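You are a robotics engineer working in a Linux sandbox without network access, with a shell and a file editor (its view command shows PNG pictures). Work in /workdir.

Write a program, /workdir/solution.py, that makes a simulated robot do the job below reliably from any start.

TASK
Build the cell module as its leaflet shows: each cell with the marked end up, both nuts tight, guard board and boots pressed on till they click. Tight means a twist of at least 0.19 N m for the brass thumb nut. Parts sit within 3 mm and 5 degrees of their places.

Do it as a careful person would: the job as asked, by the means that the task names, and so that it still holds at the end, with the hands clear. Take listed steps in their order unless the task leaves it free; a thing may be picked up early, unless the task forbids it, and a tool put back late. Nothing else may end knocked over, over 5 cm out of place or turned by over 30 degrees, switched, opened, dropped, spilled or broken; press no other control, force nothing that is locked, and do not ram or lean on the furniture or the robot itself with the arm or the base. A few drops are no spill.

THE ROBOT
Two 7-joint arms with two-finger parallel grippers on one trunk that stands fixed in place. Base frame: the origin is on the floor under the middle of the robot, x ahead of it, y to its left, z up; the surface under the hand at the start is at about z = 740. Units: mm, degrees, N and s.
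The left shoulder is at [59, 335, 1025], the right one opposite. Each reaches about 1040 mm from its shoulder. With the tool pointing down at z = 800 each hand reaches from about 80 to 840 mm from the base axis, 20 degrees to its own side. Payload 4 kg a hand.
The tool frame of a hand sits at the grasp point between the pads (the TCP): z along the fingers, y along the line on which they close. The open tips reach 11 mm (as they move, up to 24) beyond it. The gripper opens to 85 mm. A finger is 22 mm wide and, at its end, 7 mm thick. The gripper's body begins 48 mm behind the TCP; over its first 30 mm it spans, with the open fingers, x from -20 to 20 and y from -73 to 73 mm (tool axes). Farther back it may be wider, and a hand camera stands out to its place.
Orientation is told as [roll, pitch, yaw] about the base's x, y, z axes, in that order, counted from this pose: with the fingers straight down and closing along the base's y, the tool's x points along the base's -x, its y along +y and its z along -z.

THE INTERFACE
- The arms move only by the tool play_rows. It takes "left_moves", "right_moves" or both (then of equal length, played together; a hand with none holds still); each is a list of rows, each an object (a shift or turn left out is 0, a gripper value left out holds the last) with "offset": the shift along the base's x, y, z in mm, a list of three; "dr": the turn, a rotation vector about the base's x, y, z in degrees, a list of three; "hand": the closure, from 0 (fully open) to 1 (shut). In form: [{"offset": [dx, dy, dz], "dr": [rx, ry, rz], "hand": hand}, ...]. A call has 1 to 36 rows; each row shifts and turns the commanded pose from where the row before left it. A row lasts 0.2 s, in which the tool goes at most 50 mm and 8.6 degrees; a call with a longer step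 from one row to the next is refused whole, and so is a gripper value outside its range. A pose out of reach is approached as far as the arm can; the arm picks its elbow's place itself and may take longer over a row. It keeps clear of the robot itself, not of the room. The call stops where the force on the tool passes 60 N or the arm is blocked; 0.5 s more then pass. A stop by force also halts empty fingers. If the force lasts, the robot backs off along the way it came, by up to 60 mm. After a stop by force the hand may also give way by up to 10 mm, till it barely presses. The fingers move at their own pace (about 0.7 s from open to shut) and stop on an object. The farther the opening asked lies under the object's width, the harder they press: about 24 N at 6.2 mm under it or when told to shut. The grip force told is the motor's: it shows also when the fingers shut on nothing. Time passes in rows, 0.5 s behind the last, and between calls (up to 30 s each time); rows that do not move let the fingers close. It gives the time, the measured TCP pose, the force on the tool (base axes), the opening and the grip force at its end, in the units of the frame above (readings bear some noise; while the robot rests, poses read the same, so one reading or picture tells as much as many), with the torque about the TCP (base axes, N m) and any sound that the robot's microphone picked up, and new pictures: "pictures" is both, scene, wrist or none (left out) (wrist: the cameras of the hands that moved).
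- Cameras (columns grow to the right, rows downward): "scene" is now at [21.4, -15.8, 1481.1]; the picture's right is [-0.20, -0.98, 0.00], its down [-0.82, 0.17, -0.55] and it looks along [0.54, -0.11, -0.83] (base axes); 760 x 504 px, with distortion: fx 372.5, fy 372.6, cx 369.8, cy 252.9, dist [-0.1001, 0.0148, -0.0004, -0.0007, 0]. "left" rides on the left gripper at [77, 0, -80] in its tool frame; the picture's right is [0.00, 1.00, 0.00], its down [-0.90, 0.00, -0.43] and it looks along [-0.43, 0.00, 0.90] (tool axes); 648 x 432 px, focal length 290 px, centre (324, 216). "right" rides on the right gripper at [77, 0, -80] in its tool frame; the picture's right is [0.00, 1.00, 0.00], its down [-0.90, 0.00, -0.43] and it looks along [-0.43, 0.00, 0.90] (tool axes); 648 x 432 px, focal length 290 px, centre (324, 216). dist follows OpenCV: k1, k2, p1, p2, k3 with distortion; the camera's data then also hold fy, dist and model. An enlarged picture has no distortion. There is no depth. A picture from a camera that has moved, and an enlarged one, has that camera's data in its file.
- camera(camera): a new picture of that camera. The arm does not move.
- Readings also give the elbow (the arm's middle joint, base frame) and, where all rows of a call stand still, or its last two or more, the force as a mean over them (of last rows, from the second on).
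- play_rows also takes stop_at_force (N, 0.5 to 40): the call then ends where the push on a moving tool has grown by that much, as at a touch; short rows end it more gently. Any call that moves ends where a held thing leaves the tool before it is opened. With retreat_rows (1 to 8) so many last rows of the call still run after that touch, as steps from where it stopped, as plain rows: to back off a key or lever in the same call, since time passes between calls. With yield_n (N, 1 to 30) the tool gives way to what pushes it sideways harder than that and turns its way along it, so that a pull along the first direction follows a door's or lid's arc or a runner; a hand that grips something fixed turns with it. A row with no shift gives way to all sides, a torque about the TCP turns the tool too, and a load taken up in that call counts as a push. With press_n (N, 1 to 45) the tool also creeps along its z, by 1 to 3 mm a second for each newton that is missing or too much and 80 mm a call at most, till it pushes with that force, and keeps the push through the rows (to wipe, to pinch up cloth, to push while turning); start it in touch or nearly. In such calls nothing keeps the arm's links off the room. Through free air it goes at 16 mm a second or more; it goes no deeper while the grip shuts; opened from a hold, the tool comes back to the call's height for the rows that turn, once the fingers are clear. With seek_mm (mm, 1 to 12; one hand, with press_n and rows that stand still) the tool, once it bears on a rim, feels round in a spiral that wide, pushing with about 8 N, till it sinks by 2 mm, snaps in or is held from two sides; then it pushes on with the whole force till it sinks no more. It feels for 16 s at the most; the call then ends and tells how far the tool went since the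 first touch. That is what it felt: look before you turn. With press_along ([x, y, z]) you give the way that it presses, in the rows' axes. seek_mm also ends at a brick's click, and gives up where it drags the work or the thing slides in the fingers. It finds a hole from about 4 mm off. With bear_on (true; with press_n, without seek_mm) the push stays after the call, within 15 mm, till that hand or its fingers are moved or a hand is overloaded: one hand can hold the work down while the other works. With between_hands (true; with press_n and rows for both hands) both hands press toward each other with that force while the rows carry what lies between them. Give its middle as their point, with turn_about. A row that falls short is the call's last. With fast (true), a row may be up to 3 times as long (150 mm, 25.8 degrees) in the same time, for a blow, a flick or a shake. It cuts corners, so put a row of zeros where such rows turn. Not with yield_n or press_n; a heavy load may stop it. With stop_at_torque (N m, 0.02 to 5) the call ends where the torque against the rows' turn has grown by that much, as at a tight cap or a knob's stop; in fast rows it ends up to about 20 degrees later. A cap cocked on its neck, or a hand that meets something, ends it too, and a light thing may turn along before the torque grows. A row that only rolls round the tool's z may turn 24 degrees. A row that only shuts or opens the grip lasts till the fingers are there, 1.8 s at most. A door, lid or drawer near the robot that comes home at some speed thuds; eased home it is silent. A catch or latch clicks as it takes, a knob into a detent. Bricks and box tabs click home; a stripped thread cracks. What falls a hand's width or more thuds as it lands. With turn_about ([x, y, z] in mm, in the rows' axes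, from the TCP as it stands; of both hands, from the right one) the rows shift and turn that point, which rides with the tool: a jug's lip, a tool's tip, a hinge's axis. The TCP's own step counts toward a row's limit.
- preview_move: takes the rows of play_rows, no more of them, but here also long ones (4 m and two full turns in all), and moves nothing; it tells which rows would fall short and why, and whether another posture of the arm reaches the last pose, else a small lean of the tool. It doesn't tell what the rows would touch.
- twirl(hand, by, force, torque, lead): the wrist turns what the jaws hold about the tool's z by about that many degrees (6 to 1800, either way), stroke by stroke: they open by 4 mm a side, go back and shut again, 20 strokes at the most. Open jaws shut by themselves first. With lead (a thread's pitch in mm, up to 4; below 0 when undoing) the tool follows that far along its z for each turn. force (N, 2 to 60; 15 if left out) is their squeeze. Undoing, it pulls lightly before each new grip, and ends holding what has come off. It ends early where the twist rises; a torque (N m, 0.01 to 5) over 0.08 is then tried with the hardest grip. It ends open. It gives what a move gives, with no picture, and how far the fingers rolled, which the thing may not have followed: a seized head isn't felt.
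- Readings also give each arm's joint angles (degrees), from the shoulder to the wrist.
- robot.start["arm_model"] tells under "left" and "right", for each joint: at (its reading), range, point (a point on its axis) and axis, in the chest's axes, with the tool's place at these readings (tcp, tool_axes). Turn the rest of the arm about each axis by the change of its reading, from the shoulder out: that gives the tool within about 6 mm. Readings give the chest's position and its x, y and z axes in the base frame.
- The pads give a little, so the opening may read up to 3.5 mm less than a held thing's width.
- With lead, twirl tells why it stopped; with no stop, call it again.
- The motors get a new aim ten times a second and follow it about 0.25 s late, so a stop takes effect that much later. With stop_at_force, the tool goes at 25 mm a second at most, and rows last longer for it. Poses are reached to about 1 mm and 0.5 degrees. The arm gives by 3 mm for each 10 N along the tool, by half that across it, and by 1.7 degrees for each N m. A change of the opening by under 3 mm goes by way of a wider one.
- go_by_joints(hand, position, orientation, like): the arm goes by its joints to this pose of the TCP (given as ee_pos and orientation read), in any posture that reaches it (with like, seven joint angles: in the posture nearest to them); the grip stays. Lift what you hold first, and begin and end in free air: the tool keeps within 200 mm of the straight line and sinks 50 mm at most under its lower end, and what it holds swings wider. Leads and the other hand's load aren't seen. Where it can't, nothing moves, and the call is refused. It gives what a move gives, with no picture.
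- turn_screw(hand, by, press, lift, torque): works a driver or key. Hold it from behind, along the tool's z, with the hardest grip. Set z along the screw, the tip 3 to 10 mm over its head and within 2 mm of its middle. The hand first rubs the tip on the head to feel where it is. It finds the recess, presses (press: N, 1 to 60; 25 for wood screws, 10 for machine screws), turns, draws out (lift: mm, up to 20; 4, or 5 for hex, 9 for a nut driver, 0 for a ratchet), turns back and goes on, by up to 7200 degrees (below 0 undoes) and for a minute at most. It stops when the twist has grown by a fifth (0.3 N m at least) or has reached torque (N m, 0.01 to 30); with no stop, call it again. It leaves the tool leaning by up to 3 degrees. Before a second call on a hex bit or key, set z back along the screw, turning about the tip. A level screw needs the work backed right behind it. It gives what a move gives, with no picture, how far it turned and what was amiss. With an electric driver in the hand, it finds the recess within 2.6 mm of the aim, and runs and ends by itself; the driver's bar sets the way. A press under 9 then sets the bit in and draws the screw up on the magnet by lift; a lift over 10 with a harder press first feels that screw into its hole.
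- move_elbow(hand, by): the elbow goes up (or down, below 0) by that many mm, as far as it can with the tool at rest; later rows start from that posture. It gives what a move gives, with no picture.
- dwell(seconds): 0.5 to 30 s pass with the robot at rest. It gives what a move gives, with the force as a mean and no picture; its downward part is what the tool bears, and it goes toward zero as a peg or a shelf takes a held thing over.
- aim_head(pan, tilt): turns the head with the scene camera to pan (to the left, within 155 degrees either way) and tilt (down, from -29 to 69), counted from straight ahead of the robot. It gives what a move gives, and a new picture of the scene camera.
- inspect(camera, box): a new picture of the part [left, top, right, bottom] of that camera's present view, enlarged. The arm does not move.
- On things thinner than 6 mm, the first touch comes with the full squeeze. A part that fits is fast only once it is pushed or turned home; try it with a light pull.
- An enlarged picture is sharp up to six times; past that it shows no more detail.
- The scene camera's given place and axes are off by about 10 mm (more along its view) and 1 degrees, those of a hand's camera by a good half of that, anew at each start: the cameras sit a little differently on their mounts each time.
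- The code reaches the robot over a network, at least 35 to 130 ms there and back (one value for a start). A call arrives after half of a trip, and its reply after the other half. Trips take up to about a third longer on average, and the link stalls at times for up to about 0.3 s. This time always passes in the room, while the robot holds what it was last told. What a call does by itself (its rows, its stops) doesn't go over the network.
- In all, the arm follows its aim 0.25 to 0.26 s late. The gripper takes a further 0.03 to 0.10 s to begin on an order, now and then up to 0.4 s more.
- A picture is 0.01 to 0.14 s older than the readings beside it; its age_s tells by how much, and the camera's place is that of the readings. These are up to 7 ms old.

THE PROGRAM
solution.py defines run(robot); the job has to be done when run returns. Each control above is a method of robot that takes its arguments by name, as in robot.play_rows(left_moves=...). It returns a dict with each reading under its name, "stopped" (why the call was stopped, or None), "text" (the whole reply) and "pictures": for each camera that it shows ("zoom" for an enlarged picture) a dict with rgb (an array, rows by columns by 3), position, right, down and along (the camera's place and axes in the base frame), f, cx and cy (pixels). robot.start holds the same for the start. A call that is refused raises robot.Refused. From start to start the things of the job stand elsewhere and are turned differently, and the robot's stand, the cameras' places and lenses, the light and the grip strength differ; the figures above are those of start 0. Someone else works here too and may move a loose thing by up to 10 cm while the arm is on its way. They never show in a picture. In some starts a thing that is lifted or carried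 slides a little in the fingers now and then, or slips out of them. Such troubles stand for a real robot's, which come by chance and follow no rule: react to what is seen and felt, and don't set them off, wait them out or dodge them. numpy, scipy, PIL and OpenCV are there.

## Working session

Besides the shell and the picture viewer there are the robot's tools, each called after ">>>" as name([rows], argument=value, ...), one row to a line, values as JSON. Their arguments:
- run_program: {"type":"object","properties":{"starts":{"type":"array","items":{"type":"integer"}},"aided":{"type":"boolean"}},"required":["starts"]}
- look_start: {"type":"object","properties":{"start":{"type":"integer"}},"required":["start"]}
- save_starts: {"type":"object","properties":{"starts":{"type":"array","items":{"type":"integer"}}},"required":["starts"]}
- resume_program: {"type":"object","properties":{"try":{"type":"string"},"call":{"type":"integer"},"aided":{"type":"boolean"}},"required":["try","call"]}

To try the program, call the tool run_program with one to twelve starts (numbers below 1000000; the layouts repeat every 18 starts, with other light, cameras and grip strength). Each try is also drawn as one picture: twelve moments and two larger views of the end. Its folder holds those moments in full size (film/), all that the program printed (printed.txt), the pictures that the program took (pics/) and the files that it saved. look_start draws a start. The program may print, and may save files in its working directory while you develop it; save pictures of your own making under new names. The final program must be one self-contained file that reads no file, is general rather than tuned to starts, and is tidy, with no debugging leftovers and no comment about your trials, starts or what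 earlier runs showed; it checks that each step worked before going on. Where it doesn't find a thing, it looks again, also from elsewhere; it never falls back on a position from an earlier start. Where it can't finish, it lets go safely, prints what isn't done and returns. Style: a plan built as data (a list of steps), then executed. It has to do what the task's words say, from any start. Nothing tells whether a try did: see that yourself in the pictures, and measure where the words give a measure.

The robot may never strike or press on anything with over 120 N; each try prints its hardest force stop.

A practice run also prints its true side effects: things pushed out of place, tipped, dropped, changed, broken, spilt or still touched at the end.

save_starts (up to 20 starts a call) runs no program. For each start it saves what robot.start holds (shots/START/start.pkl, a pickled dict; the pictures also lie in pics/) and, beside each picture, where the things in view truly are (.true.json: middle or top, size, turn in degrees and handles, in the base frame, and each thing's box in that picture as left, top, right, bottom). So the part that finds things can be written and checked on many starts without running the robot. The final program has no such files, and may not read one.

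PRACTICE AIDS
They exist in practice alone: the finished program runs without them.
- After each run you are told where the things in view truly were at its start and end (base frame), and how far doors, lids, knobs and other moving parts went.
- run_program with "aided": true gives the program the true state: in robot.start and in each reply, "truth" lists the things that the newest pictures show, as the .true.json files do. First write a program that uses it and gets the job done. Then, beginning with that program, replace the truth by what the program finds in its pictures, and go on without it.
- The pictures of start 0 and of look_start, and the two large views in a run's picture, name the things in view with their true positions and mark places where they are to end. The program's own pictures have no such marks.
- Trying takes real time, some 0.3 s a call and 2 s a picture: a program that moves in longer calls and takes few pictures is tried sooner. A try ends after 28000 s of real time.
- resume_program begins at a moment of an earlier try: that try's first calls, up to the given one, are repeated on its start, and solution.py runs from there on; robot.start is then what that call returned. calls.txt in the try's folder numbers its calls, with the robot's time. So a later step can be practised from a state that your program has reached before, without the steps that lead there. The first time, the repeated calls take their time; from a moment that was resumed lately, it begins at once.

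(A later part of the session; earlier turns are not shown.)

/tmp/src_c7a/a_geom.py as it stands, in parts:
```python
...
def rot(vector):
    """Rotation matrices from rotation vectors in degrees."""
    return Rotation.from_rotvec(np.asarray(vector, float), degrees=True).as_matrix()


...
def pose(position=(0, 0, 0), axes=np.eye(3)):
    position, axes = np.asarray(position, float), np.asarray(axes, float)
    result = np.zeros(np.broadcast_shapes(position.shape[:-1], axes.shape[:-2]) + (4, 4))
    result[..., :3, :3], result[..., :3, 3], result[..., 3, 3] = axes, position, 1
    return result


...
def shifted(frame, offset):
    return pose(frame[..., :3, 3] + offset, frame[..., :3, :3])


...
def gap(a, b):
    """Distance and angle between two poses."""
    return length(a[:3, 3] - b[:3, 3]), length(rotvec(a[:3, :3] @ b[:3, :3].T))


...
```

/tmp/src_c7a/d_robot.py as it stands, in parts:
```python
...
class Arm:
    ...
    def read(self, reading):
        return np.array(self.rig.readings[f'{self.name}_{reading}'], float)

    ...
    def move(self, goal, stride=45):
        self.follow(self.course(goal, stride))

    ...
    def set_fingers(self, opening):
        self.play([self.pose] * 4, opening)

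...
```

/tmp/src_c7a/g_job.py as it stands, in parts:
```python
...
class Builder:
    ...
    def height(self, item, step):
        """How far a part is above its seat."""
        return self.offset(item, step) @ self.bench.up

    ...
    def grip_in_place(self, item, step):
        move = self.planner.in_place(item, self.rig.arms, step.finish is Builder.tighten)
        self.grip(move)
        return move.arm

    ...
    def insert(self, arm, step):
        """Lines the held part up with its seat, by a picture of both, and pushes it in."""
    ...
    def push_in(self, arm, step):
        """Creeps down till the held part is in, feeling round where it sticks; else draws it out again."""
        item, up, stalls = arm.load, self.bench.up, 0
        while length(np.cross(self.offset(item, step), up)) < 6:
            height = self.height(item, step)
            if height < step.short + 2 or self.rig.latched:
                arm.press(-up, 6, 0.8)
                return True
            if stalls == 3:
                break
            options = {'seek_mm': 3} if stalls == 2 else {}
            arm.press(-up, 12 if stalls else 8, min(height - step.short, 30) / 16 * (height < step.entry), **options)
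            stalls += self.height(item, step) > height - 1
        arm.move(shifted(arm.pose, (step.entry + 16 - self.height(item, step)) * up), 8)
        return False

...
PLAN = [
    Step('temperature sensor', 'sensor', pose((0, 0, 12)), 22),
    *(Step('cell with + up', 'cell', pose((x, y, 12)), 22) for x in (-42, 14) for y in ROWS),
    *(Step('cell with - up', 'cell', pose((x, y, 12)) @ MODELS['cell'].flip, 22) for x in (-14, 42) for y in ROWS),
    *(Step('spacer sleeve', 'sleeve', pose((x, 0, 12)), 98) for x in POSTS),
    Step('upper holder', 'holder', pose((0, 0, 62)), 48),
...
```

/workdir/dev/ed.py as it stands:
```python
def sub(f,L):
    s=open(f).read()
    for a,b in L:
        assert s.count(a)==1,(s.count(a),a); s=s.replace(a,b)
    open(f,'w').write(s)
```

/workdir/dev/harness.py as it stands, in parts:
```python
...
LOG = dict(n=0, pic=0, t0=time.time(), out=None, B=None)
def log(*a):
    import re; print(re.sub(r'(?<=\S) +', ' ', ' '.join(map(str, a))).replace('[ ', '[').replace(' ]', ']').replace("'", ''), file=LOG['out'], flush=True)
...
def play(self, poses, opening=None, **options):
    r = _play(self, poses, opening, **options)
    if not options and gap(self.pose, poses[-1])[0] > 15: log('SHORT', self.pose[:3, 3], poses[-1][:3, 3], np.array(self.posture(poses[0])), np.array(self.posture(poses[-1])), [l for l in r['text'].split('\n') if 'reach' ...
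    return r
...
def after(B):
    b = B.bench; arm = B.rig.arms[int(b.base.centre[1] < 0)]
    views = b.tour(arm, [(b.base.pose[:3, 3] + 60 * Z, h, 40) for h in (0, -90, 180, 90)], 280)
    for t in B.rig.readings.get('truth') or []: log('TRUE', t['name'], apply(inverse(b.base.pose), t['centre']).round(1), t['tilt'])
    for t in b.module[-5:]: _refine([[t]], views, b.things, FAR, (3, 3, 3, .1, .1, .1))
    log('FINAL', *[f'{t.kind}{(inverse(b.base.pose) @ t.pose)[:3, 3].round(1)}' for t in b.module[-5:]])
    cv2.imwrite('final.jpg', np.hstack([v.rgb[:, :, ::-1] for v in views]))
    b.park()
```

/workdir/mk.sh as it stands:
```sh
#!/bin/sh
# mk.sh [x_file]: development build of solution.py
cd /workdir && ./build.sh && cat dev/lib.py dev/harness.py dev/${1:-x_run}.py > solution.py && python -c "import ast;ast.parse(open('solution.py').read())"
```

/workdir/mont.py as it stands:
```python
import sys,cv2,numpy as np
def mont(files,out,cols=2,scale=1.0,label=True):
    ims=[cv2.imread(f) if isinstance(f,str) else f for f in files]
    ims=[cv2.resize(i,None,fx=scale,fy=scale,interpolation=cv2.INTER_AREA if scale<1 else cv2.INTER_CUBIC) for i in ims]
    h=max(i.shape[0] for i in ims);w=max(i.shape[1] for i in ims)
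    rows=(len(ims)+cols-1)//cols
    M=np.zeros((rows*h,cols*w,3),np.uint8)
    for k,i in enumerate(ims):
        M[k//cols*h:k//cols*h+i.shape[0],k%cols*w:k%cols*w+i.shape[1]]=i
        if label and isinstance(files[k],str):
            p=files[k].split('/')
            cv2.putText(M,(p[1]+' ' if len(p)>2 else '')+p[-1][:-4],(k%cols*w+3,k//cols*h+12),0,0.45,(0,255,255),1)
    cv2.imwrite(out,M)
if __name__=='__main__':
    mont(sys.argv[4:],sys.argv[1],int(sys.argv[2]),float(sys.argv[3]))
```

View /tmp/a.png

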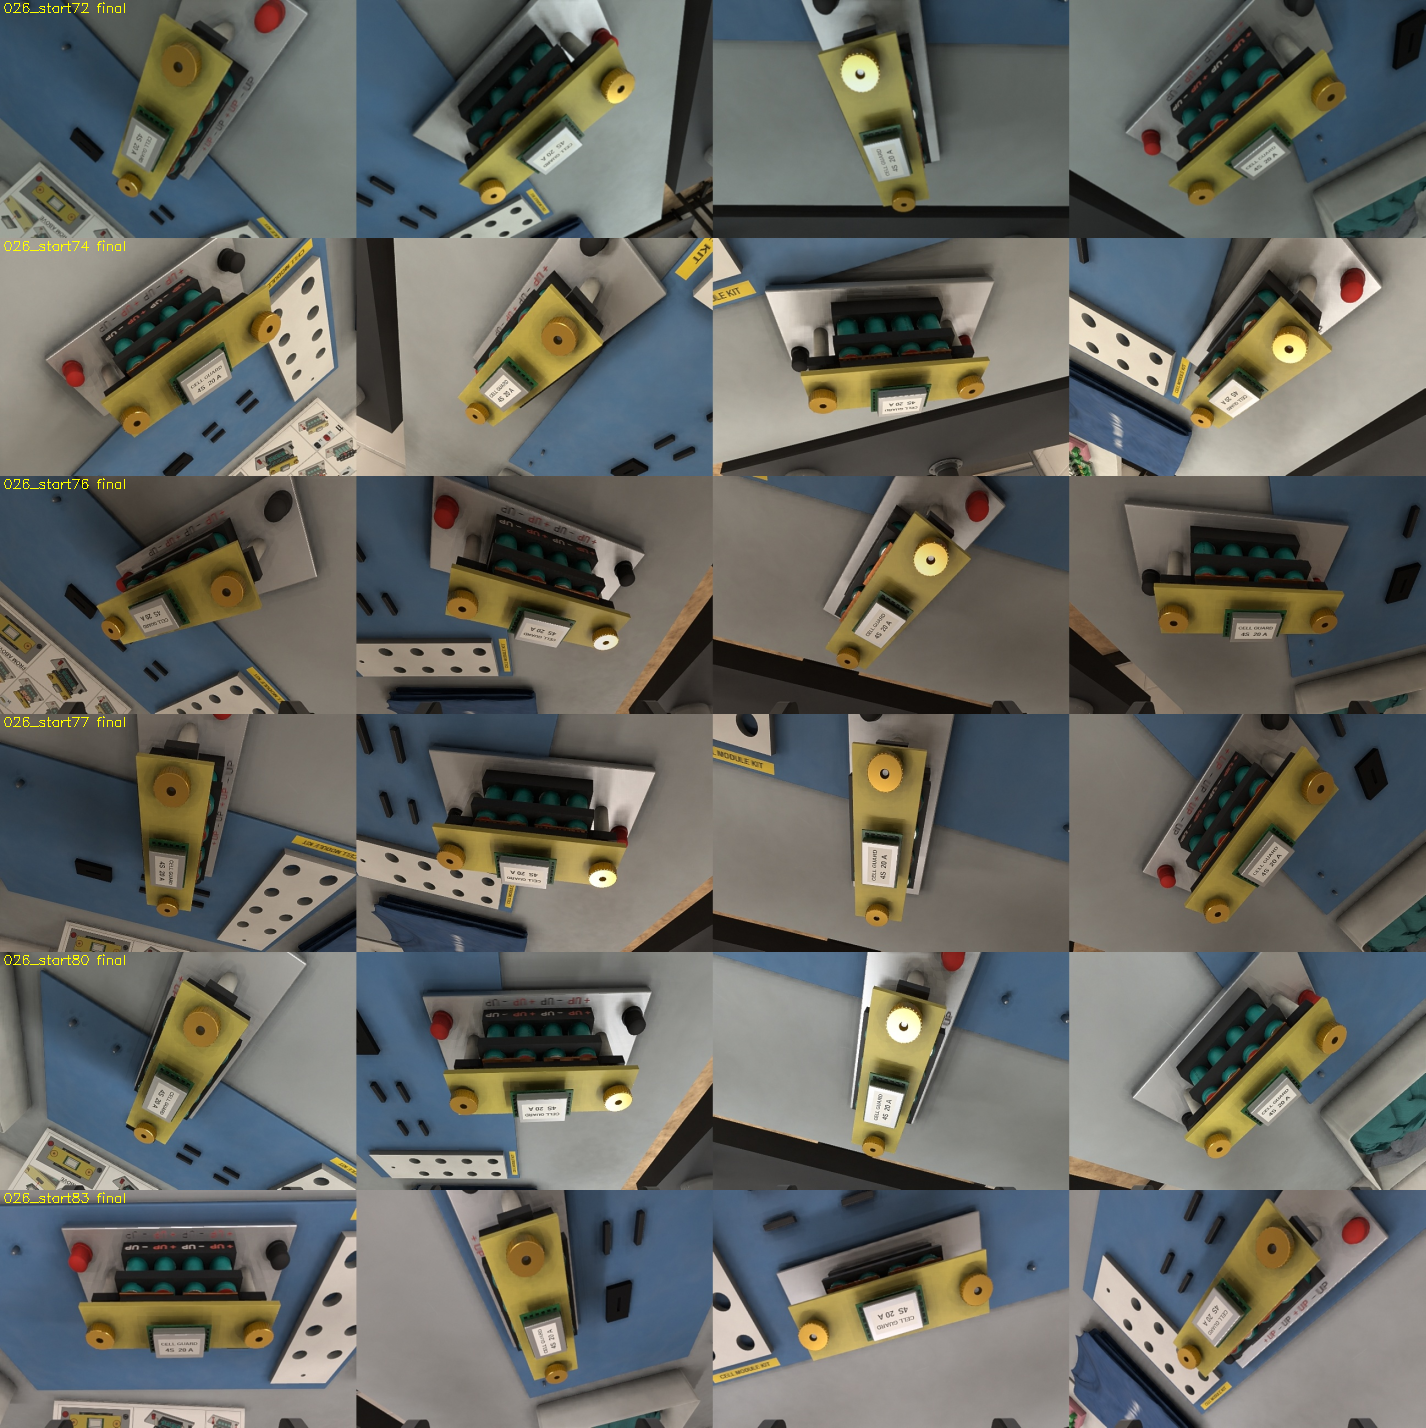

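```bash
cd /workdir; W=190 ./lg 026_start77 10 11; W=190 ./lg 026_start74 0 1 | grep -v "^  #" ; W=190 ./lg 026_start83 0 1 | grep -v "^  #";  W=190 ./lg 026_start77 19 | grep -v "^  #" | head -14
```

```text
STEP 10 spacer sleeve
MOVE sleeve[868. -166. 747.]90 77r w16 d4.0 30/61 to [443. -24. 754.]
  #338 t699 r 11 [257.2 -149.4 20.] F [1.1 -0.6 -0.2] w26.4 [34. 64. 47. 45. -30. 54. -12.] 
  #339 t701 r 5 [0.7 -2.2 -69.4] F [0.1 -0.2 -0.4] w26.4 
  fit57 grip sleeve at [868.5 -165.7 747.3] moved [0.1 -0.01 -0.] [-0. -0. 0.11] agree [0.77 0.95 74.]
  #341 t703 r 6 [0.7 -2.3 -25.7] {stop_at_force: 6} F [0.9 -0.2 0.1] w26.4 
  #342 t704 r 6 [-0.3 -1.1 -29.5] {stop_at_force: 6} F [-0.4 0.9 0.4] w26.4 
  #343 t707 r 9 [0. 0. 0.] {press_n: 8} F [-2.2 0.7 6.5] w26.9 
  #344 t708 r 3 [0. 0. 0.] F [-1.4 3.7 7.7] w14.9 
  #345 t710 r 5 [0. 0. 25.] F [-0.1 0.1 -0.1] w14.9 L[-353.8 207.2 12.8][75.3 -14.5 -108.3] 
  #346 t711 r 3 [0.9 5.8 7.1] F [-0.1 0. -0.] w14.9 L[-356.6 200.9 19.9][75.8 -14.1 -107.2] 
  #347 t720 r 32 [-426.1 130.7 126.1] F [-0.2 0. -0.1] w14.9 L[71.7 0.3 125.9][-0.2 0.3 -0.] [98. 40. 32. 120. 69. 44. 34.] 
  fit58 measure_load sleeve at [439.9 -26.3 891.1] moved [-0.85 -1.62 -1.94] [0.37 -0.09 0.] agree [0.33 0.85 61.]
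  fit59 fit_module base at [514.2 -15.2 798.9] moved [0.46 -0.06 -0.01] [0. -0. -0.08] agree [0.66 0.65 241.]
  module edges 0.62 of 885
  #350 t722 r 3 [0.9 2.3 -5.1] F [0.1 0. -0.2] w14.9 L[71.8 -0.1 119.1][0.2 -0.2 0.1] 
  #351 t723 r 3 [0. -0.2 -5.] F [0.4 -0.1 -0.5] w14.9 L[73.3 0.9 113.8][-0.2 -0.1 0.1] 
  #352 t724 r 4 [0. 0. 0.] {press_n: 8} F [-0.9 -0.3 4.6] w14.9 L[73.4 0.6 109.2][0.1 -0.1 -0.1] 
  #353 t727 r 9 [0. 0. 0.] {press_n: 8} F [-1.6 -0.5 8.3] w14.9 L[73. 0.8 109.1][0.1 -0.1 -0.1] 
  #354 t729 r 9 [-0.3 -0.1 -0.] {press_n: 12} F [-1.3 -0.6 11.9] w14.9 L[72.7 0.9 109.][0.4 -0.1 -0.1] 
  #355 t740 r 9 [0. 0. 0.] {press_n: 12, seek_mm: 3} F [0.3 -0. 2.4] w14.9 L[75. -5.3 23.][-6.6 3. 0.7] {the right tool went since the first touch: [5.4, 3.6, -84.0]}
  #356 t758 r 4 [0. 0. 0.] {press_n: 12, seek_mm: 3} F [-0.2 -0.7 7.2] w14.9 L[80. -3.4 10.][-5.7 3.5 -4.6] {the right tool went since the first touch: [-4.3, -1.1, -1.5]}
  #357 t759 r 4 [0. 0. 0.] {press_n: 6} F [3.1 2.5 5.5] w14.9 L[80.3 -3.3 10.][-5.8 3.3 -3.4] 
  #358 t760 r 1 [0.6 0.5 1.1] F [3.8 1.5 2.2] w14.9 
  #359 t762 r 3 [0. 0. 0.] F [0.2 -0. 0.4] w21.0 
  #360 t764 r 7 [-1.3 0.1 60.] F [-0.3 0.1 0.2] w21.0 
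  fit60 fit_module base at [509.4 -14.3 798.9] moved [-4.77 0.84 -0.] [-0. -0. 2.64] agree [0.7 0.87 371.]
  module edges 0.57 of 968
  fit61 watch sleeve at [438.9 -27. 778.2] moved [-0.03 -0.19 -0.91] [0.01 -0.01 -0.] agree [0.66 0.86 93.]
STATE 11 call 361 real 818s cpu 99s
STEP 0 temperature sensor
MOVE sensor[503. 7. 769.]1 2r w12 d11.0 1/3 to [396. 67. 756.]
  fit1 grip sensor at [503.3 7. 769.3] moved [0.29 -0.23 0.] [0. 0. -0.] agree [0.68 0.96 94.]
  fit2 measure_load sensor at [391.8 67.1 823.5] moved [-1.25 -0.51 -1.15] [0.45 0.85 0.04] agree [0.57 0.87 93.]
  fit3 fit_module base at [393.2 67.3 799.1] moved [-0.27 -0.05 -0.01] [0. 0. 0.03] agree [0.75 0.71 609.]
  module edges 0.75 of 609
  fit4 fit_module base at [393.5 67.6 799.1] moved [0.26 0.36 -0.] [-0. 0. -0.01] agree [0.77 0.75 623.]
  module edges 0.77 of 623
  fit5 watch sensor at [394.3 67.7 781.3] moved [-0.11 0.08 2.49] [-0.01 -0.01 -0.] agree [0.6 0.43 63.]
PRINT temperature sensor: the sensor is not seen in its seat
  fit6 fit_module base at [393.4 67.3 798.9] moved [-0.09 -0.34 -0.19] [-0.05 -0.03 -0.03] agree [0.74 0.91 6553.]
  module edges 0.74 of 6553
  fit7 take_stock sensor at [393.6 67.6 778.1] moved [-0.72 -0.1 -3.23] [3.85 -2.09 -47.74] agree [0.7 0.43 623.]
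STOCK 102 10 gone [] new [] missing [] 
STATE 1 call 102 real 348s cpu 50s
STEP 0 temperature sensor
MOVE sensor[568. 258. 761.]60 47l w12 d5.5 26/48 to [575. 10. 759.]
  fit4 grip sensor at [567.1 258. 761.2] moved [-0.46 -0.12 -0.] [0. -0. -1.06] agree [0.67 0.95 70.]
  fit5 measure_load sensor at [576.1 10.8 828.3] moved [0.62 -0.34 0.25] [0.76 -0.87 0.03] agree [0.61 0.95 69.]
  fit6 fit_module base at [574.7 10.3 801.9] moved [-0.28 -0.14 -0.01] [-0. 0. 0.05] agree [0.79 0.66 318.]
  module edges 0.79 of 318
  fit7 fit_module base at [574.4 10.2 801.9] moved [-0.34 -0.12 -0.01] [-0. 0. -0.12] agree [0.78 0.66 317.]
  module edges 0.78 of 317
  fit8 watch sensor at [574.4 10.2 784.4] moved [-0.05 -0.03 2.77] [-0. 0. -0.] agree [0.53 0.97 60.]
PRINT temperature sensor: the sensor is not seen in its seat
  fit9 fit_module base at [575.1 10.3 801.8] moved [0.68 0.06 -0.13] [0.02 0.11 0.08] agree [0.78 0.9 6344.]
  module edges 0.78 of 6344
  fit10 take_stock sensor at [575.2 10.8 780.9] moved [0.78 0.69 -3.55] [0.26 0.38 -8.] agree [0.72 0.3 617.]
STOCK 143 10 gone [] new [] missing [] 
STATE 1 call 143 real 441s cpu 68s
STEP 19 black boot
MOVE black boot[699. -198. 757.]2 33l w18 d6.5 26/23 to [605. 28. 761.]
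  fit124 grip black boot at [699.6 -197.9 756.6] moved [0.6 -0.18 -0.] [0. 0. -0.] agree [0.51 0.98 52.]
  fit125 measure_load black boot at [603.8 28.1 816.1] moved [0.99 0.13 -1.91] [0.66 -0.82 0.01] agree [0.58 0.98 49.]
  fit126 fit_module base at [507.3 -14.3 798.8] moved [-1.12 -0.18 0.01] [0. -0. 0.29] agree [0.53 0.64 86.]
  module edges 0.54 of 336
  fit127 fit_module base at [507.1 -14.4 798.8] moved [-0.16 -0.03 0.01] [0. -0. -0.02] agree [0.51 0.6 100.]
  module edges 0.54 of 424
  fit128 watch black boot at [603. 27.9 778.5] moved [-0.08 -0.05 6.62] [0.01 0.01 0.] agree [0.42 0.98 52.]
PRINT black boot: the black boot is not seen in its seat
  fit129 fit_module base at [507.8 -13.9 799.3] moved [0.66 0.45 0.46] [0.24 -0.54 -0.16] agree [0.7 0.89 2343.]
  module edges 0.70 of 8382
  fit130 take_stock black boot at [604.6 28.2 774.] moved [1.56 0.36 -4.47] [3.22 -4.76 -47.25] agree [0.62 0.97 597.]
STOCK 611 10 gone [] new [] missing [] 
```

```bash
cd /workdir; W=260 ./lg 026_start72 15 17 | grep -v "module edges\|fit_module"; grep -h "twirl" runs/026_*/out.txt | grep -o "STOP.*" | sed 's/[0-9.]\+/N/g' | sort | uniq -c | cut -c1-250
```

```text
STEP 15 thumb nut
MOVE nut[565. -215. 753.]3 4r w25 d7.5 3/2 to [476. -40. 850.]
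  #384 t780 r 17 [159.1 -154.3 -26.4] F [0.1 -0. -0.2] w35.3 [-12. 46. -49. 84. 40. 67. 70.] 
  #385 t782 r 4 [-0. -1.6 -53.6] F [0.2 -0. -0.5] w35.3 
  fit77 grip nut at [565.3 -215.3 753.] moved [0.09 -0.29 -0.] [0. 0. -0.] agree [0.63 0.76 76.]
  #387 t784 r 6 [-0.8 0.9 -25.9] {stop_at_force: 6} F [-0.7 0.3 0.2] w35.3 
  #388 t786 r 6 [1.3 0.1 -28.5] {stop_at_force: 6} F [-0.3 0.2 -0.2] w34.8 
  #389 t787 r 3 [0. 0. 0.] F [-0. 0. -0.] w23.3 
  #390 t789 r 5 [0. 0. 25.] F [-0.3 0.4 -0.3] w23.3 L[-110.8 191.7 23.3][-1.2 -2.8 99.6] 
  #391 t794 r 19 [-91.5 173.2 120.3] F [0. -0. -0.3] w23.3 L[-72.3 1.2 147.][0.2 0.1 0.1] [18. 34. -28. 87. 18. 61. -35.] 
  fit78 measure_load nut at [474.1 -42. 898.2] moved [-1.09 -0.06 -1.68] [0.22 -0.97 -0.01] agree [0.66 0.86 58.]
  #394 t796 r 4 [2.3 1.5 -26.3] F [-0.2 0. -0.8] w23.3 L[-72.5 -0. 118.4][-0. -0.3 0.1] 
  #395 t797 r 3 [-0.3 -0.3 -4.4] F [0.1 0.3 -0.4] w23.3 L[-71.1 -0.4 113.3][-0.2 0.4 0.] 
  #396 t799 r 4 [0. 0. 0.] {press_n: 8} F [-1. -0.7 1.9] w23.3 L[-70.4 -0.3 103.7][-0.4 0.2 0.1] 
  #397 t800 r 4 [0. 0. 0.] {press_n: 6} F [-3.1 -1.4 5.5] w23.3 L[-70.4 -0.3 103.6][-0.4 0.3 0.] 
  #398 t835 r twirl {by: 540, torque: 0.27, lead: 1.0} F [0.2 0.1 -0.6] w35.3 {fingers rolled: 540.0, strokes: 4}
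  fit81 watch nut at [477.3 -40.6 856.4] moved [0.02 0.03 -0.05] [-0. 0. -0.] agree [0.67 0.99 76.]
  #400 t837 r 3 [2.2 0.4 -2.6] F [0. 0.3 0.] w35.3 
  #401 t881 r twirl {by: 540, torque: 0.27, lead: 1.0} F [0.1 0. -0.] w35.3 {fingers rolled: 540.0, strokes: 4}
  fit83 watch nut at [475.8 -41.1 856.2] moved [0.02 0.11 -0.3] [-0.01 0.01 -0.] agree [0.58 0.99 76.]
  #403 t882 r 3 [-0.7 -0.7 -0.5] F [0. -0.2 0.2] w35.3 
  #404 t926 r twirl {by: 540, torque: 0.27, lead: 1.0} F [0.1 -0.1 0.] w35.3 {fingers rolled: 540.0, strokes: 4}
  fit85 watch nut at [475. -41.5 855.7] moved [0.05 0.03 -0.44] [-0. 0.02 0.] agree [0.56 0.98 76.]
  #406 t928 r 3 [-1.5 -1. 0.7] F [0. -0. 0.2] w35.3 
  #407 t972 r twirl {by: 540, torque: 0.27, lead: 1.0} F [-0. -0.2 0.] w35.3 {fingers rolled: 540.0, strokes: 4}
  fit87 watch nut at [474.4 -42.2 854.7] moved [0.06 0.02 -0.98] [-0. 0.02 0.] agree [0.49 0.97 76.]
  #409 t973 r 3 [-2.1 -1.3 1.5] F [0. 0. 0.1] w35.3 
  #410 t994 r twirl {by: 540, torque: 0.27, lead: 1.0} F [0.2 -0.1 0.] w35.3 STOP the twist at the wrist rose to the torque asked for {fingers rolled: 11.0, strokes: 2}
  fit89 watch nut at [475.9 -40.7 851.6] moved [0.05 0.16 -3.12] [-0.01 -0.01 -0.] agree [0.68 0.9 76.]
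  #412 t996 r 7 [-1.8 -0.4 60.] F [0.1 0.2 0.5] w35.3 
  fit91 watch nut at [476.5 -40.7 852.] moved [-0.02 0.08 -0.94] [-0.01 -0.01 -0.] agree [0.66 0.27 76.]
STATE 16 call 413 real 1149s cpu 102s
STEP 16 thumb nut
MOVE nut[476. -302. 753.]3 12r w25 d7.5 3/2 to [337. -77. 845.]
  #414 t1002 r 18 [4. -260.5 -40.] F [0.5 -0.3 -0.1] w35.3 [30. 28. 35. 104. -16. 54. -102.] 
  #415 t1003 r 5 [-0.8 0.5 -65.1] F [0.3 -0.2 -0.8] w35.3 
  fit92 grip nut at [476.5 -302.1 753.] moved [0.42 0.12 -0.] [0. -0. -0.] agree [0.62 0.82 77.]
  #417 t1005 r 6 [1.5 1.7 -28.5] {stop_at_force: 6} F [0.5 -0.8 -0.2] w35.3 
  #418 t1007 r 6 [-0.1 -1.3 -26.6] {stop_at_force: 6} F [0.3 -0.4 -0.5] w35.3 
  #419 t1008 r 1 [-0.9 -0.6 0.5] {stop_at_force: 6} F [-0.6 0.2 -0.2] w35.3 
  #420 t1010 r 3 [0. 0. 0.] F [-0.2 0. -0.2] w25.0 
  #421 t1011 r 5 [0. 0. 25.] F [-0.3 0.1 -0.2] w25.0 L[-2.6 252.9 25.7][-3.8 -2.3 -127.8] 
  #422 t1017 r 22 [-141.9 224.4 116.9] F [-0.3 0.2 -0.] w25.0 L[72.4 -0.8 146.6][-0.2 0.3 -0.1] [42. 17. -1. 112. 1. 49. -30.] 
  fit93 measure_load nut at [334. -76.2 894.5] moved [-1.3 0.57 -0.55] [-0.35 1.34 -0.02] agree [0.7 0.99 77.]
  #425 t1019 r 4 [1.9 -1.6 -27.] F [0.1 -0. -1.2] w25.0 L[71.6 1.1 118.4][-0.1 -0.3 0.3] 
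  #426 t1020 r 3 [-0.5 0.8 -4.4] F [0.1 0.1 -0.1] w25.0 L[72.2 0.3 113.8][0. 0.2 -0.2] 
  #427 t1022 r 4 [0. 0. 0.] {press_n: 8} F [-1.5 -0.4 2.] w25.0 L[72.8 -0.5 104.5][0.1 0.1 -0.2] 
  #428 t1023 r 4 [0. 0. 0.] {press_n: 6} F [-2.9 -0.4 5.2] w25.0 L[72.9 -0.5 104.5][0. 0.1 -0.2] 
  #429 t1060 r twirl {by: 540, torque: 0.27, lead: 1.0} F [-0.1 -0.3 -0.6] w37.5 {fingers rolled: 540.0, strokes: 4}
  fit96 watch nut at [336.6 -77.7 853.3] moved [0.04 -0.02 0.45] [0. 0.02 0.] agree [0.55 0.99 76.]
  #431 t1061 r 3 [0.7 -0.4 -3.2] F [0.3 0.2 0.2] w37.5 
  #432 t1107 r twirl {by: 540, torque: 0.27, lead: 1.0} F [0.2 -0.2 -0.2] w37.0 {fingers rolled: 540.0, strokes: 4}
  fit98 watch nut at [337.2 -77.7 851.2] moved [0.1 0.03 -2.17] [0. 0. -0.] agree [0.61 0.99 76.]
  #434 t1109 r 3 [-0. -0.2 -1.6] F [0.2 0. -0.2] w37.0 
  #435 t1154 r twirl {by: 540, torque: 0.27, lead: 1.0} F [-0. -0.1 -0.2] w36.3 {fingers rolled: 540.0, strokes: 4}
  fit100 watch nut at [337.3 -78. 849.7] moved [0.07 0.06 -1.45] [-0. 0. -0.] agree [0.62 0.99 76.]
  #437 t1156 r 3 [0. -0.3 0.4] F [0. -0.2 -0.] w36.3 
  #438 t1201 r twirl {by: 540, torque: 0.27, lead: 1.0} F [-0.1 -0.2 -0.2] w35.1 {fingers rolled: 540.0, strokes: 4}
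  fit102 watch nut at [337.1 -78. 848.2] moved [0.07 0.1 -1.53] [-0. 0. -0.] agree [0.61 0.99 76.]
  #440 t1203 r 3 [0.1 -0.5 -0.7] F [0.2 -0. -0.1] w35.1 
  #441 t1226 r twirl {by: 540, torque: 0.27, lead: 1.0} F [0.3 0.1 -0.] w35.1 STOP the twist at the wrist rose to the torque asked for {fingers rolled: 51.0, strokes: 2}
  fit104 watch nut at [337.2 -77.6 847.9] moved [-0.03 0.03 -0.51] [0. -0.01 0.] agree [0.63 0.99 76.]
  #443 t1228 r 7 [-1.8 -0.5 60.] F [-0.2 -0.1 0.2] w35.1 
  fit106 watch nut at [337.1 -77.8 848.] moved [-0.1 0.11 -0.45] [-0.01 -0.02 -0.] agree [0.65 0.42 76.]
STATE 17 call 444 real 1395s cpu 105s
     24 STOP the twist at the wrist rose to the torque asked for {fingers rolled: N, strokes: N}
```

```bash
cd /workdir; ls runs | head -8; ls runs/00[1-4]*/pics | head -60 | tr '\n' ' '; ls runs/00[1-4]*/*.png runs/00[1-4]*/*.jpg 2>/dev/null | head -40 | tr '\n' ' '
```

```text
002_start0
003_start0
004_start7
005_start0
005_start1
005_start10
005_start11
005_start2
runs/002_start0/pics: 000_left.json 000_left.png 000_right.json 000_right.png 000_scene.json 000_scene.png 001_zoom.json 001_zoom.png 002_zoom.json 002_zoom.png 003_zoom.json 003_zoom.png 004_zoom.json 004_zoom.png 005_zoom.json 005_zoom.png 006_zoom.json 006_zoom.png 007_zoom.json 007_zoom.png  runs/003_start0/pics: 000_left.json 000_left.png 000_right.json 000_right.png 000_scene.json 000_scene.png 003_zoom.json 003_zoom.png 006_zoom.json 006_zoom.png 008_zoom.json 008_zoom.png 011_zoom.json 011_zoom.png 013_zoom.json 013_zoom.png 015_zoom.json 015_zoom.png 018_zoom.json 018_zoom.png 020_zoom.json 020_zoom.png 022_zoom.json 022_zoom.png 024_zoom.json 024_zoom.png 028_zoom.json 028_zoom.png 030_zoom.json 030_zoom.png 031_left.json 031_left.png  runs/004_start7/pics: 000_left.json 000_left.png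 000_right.json runs/002_start0/film.png runs/003_start0/film.png runs/004_start7/film.png 
```

```bash
cd /workdir; python mont.py /tmp/a.png 5 0.35 runs/002_start0/pics/00[1-7]_zoom.png runs/003_start0/pics/*zoom.png
```

```text
(no output)
```

View /tmp/a.png

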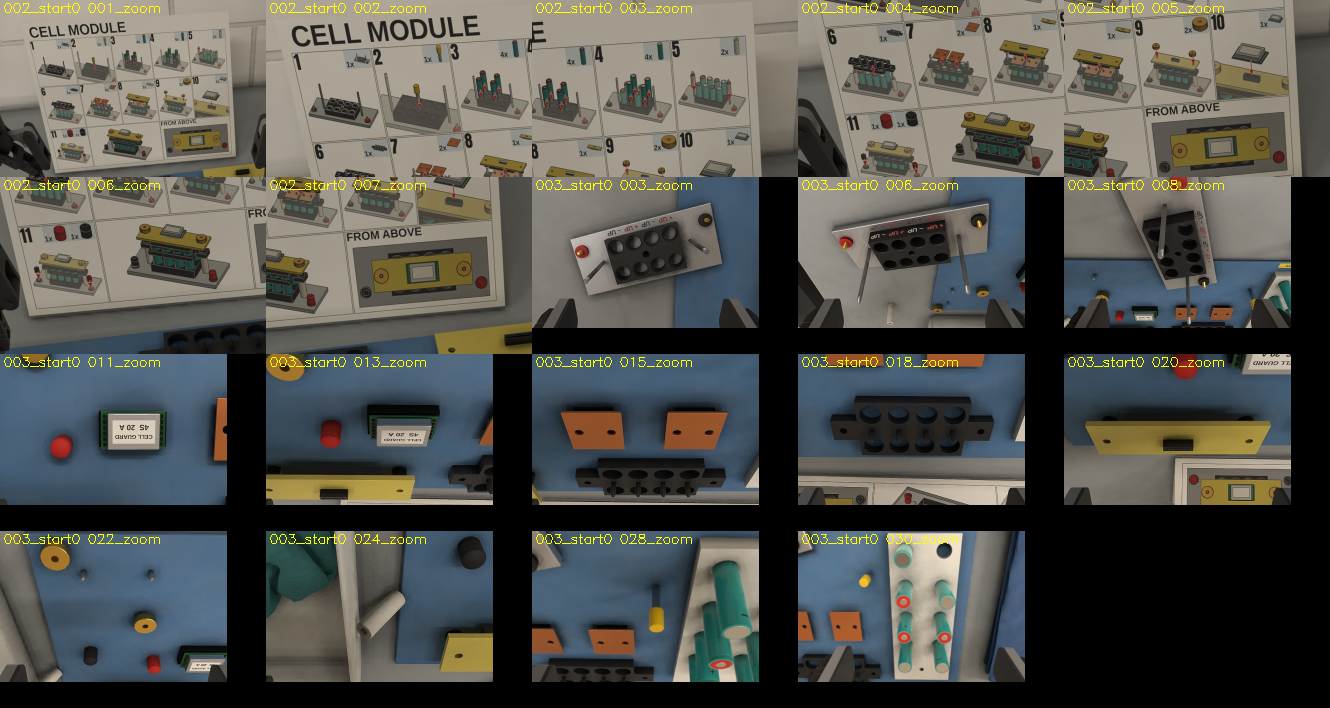

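```bash
cd /workdir; cat > /tmp/e.py <<'E'
import sys; sys.path.insert(0,'dev')
from ed import sub
sub('src/g_job.py',[("""            stalls += self.height(item, step) > height - 1
""","""            sunk = height - self.height(item, step)
            stalls = 0 if sunk > 5 else stalls + (sunk < 1)
""")])
sub('dev/harness.py',[("""    cv2.imwrite('final.jpg', np.hstack([v.rgb[:, :, ::-1] for v in views]))
""","""    cv2.imwrite('final.jpg', np.hstack([v.rgb[:, :, ::-1] for v in views]))
    for nut in [t for t in b.module if t.kind == 'nut'] * LOG.get('retest', 0):
        B.planner.tried.clear(); arm = B.grip_in_place(nut, PLAN[15]); arm.load = None
        arm.set_fingers(0); t0 = arm.read('ft_torque')[2]; p0 = arm.pose; T = []
        for _ in range(10):
            arm.play([arm.pose, arm.pose @ pose(axes=rot(1.5 * Z))] + [arm.pose @ pose(axes=rot(1.5 * Z))] * 2)
            T.append((round(gap(p0, arm.pose)[1], 1), round(float(arm.read('ft_torque')[2] - t0), 2)))
            if T[-1][1] > 0.22: break
        log('PRINT RETEST', np.array(T).tolist()); arm.set_fingers(35); arm.move(shifted(arm.pose, 50 * Z), 15)
""")])
E
python /tmp/e.py; echo "LOG['retest'] = 1" > dev/x_retest.py; ./mk.sh x_retest
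```

```text
(no output)
```

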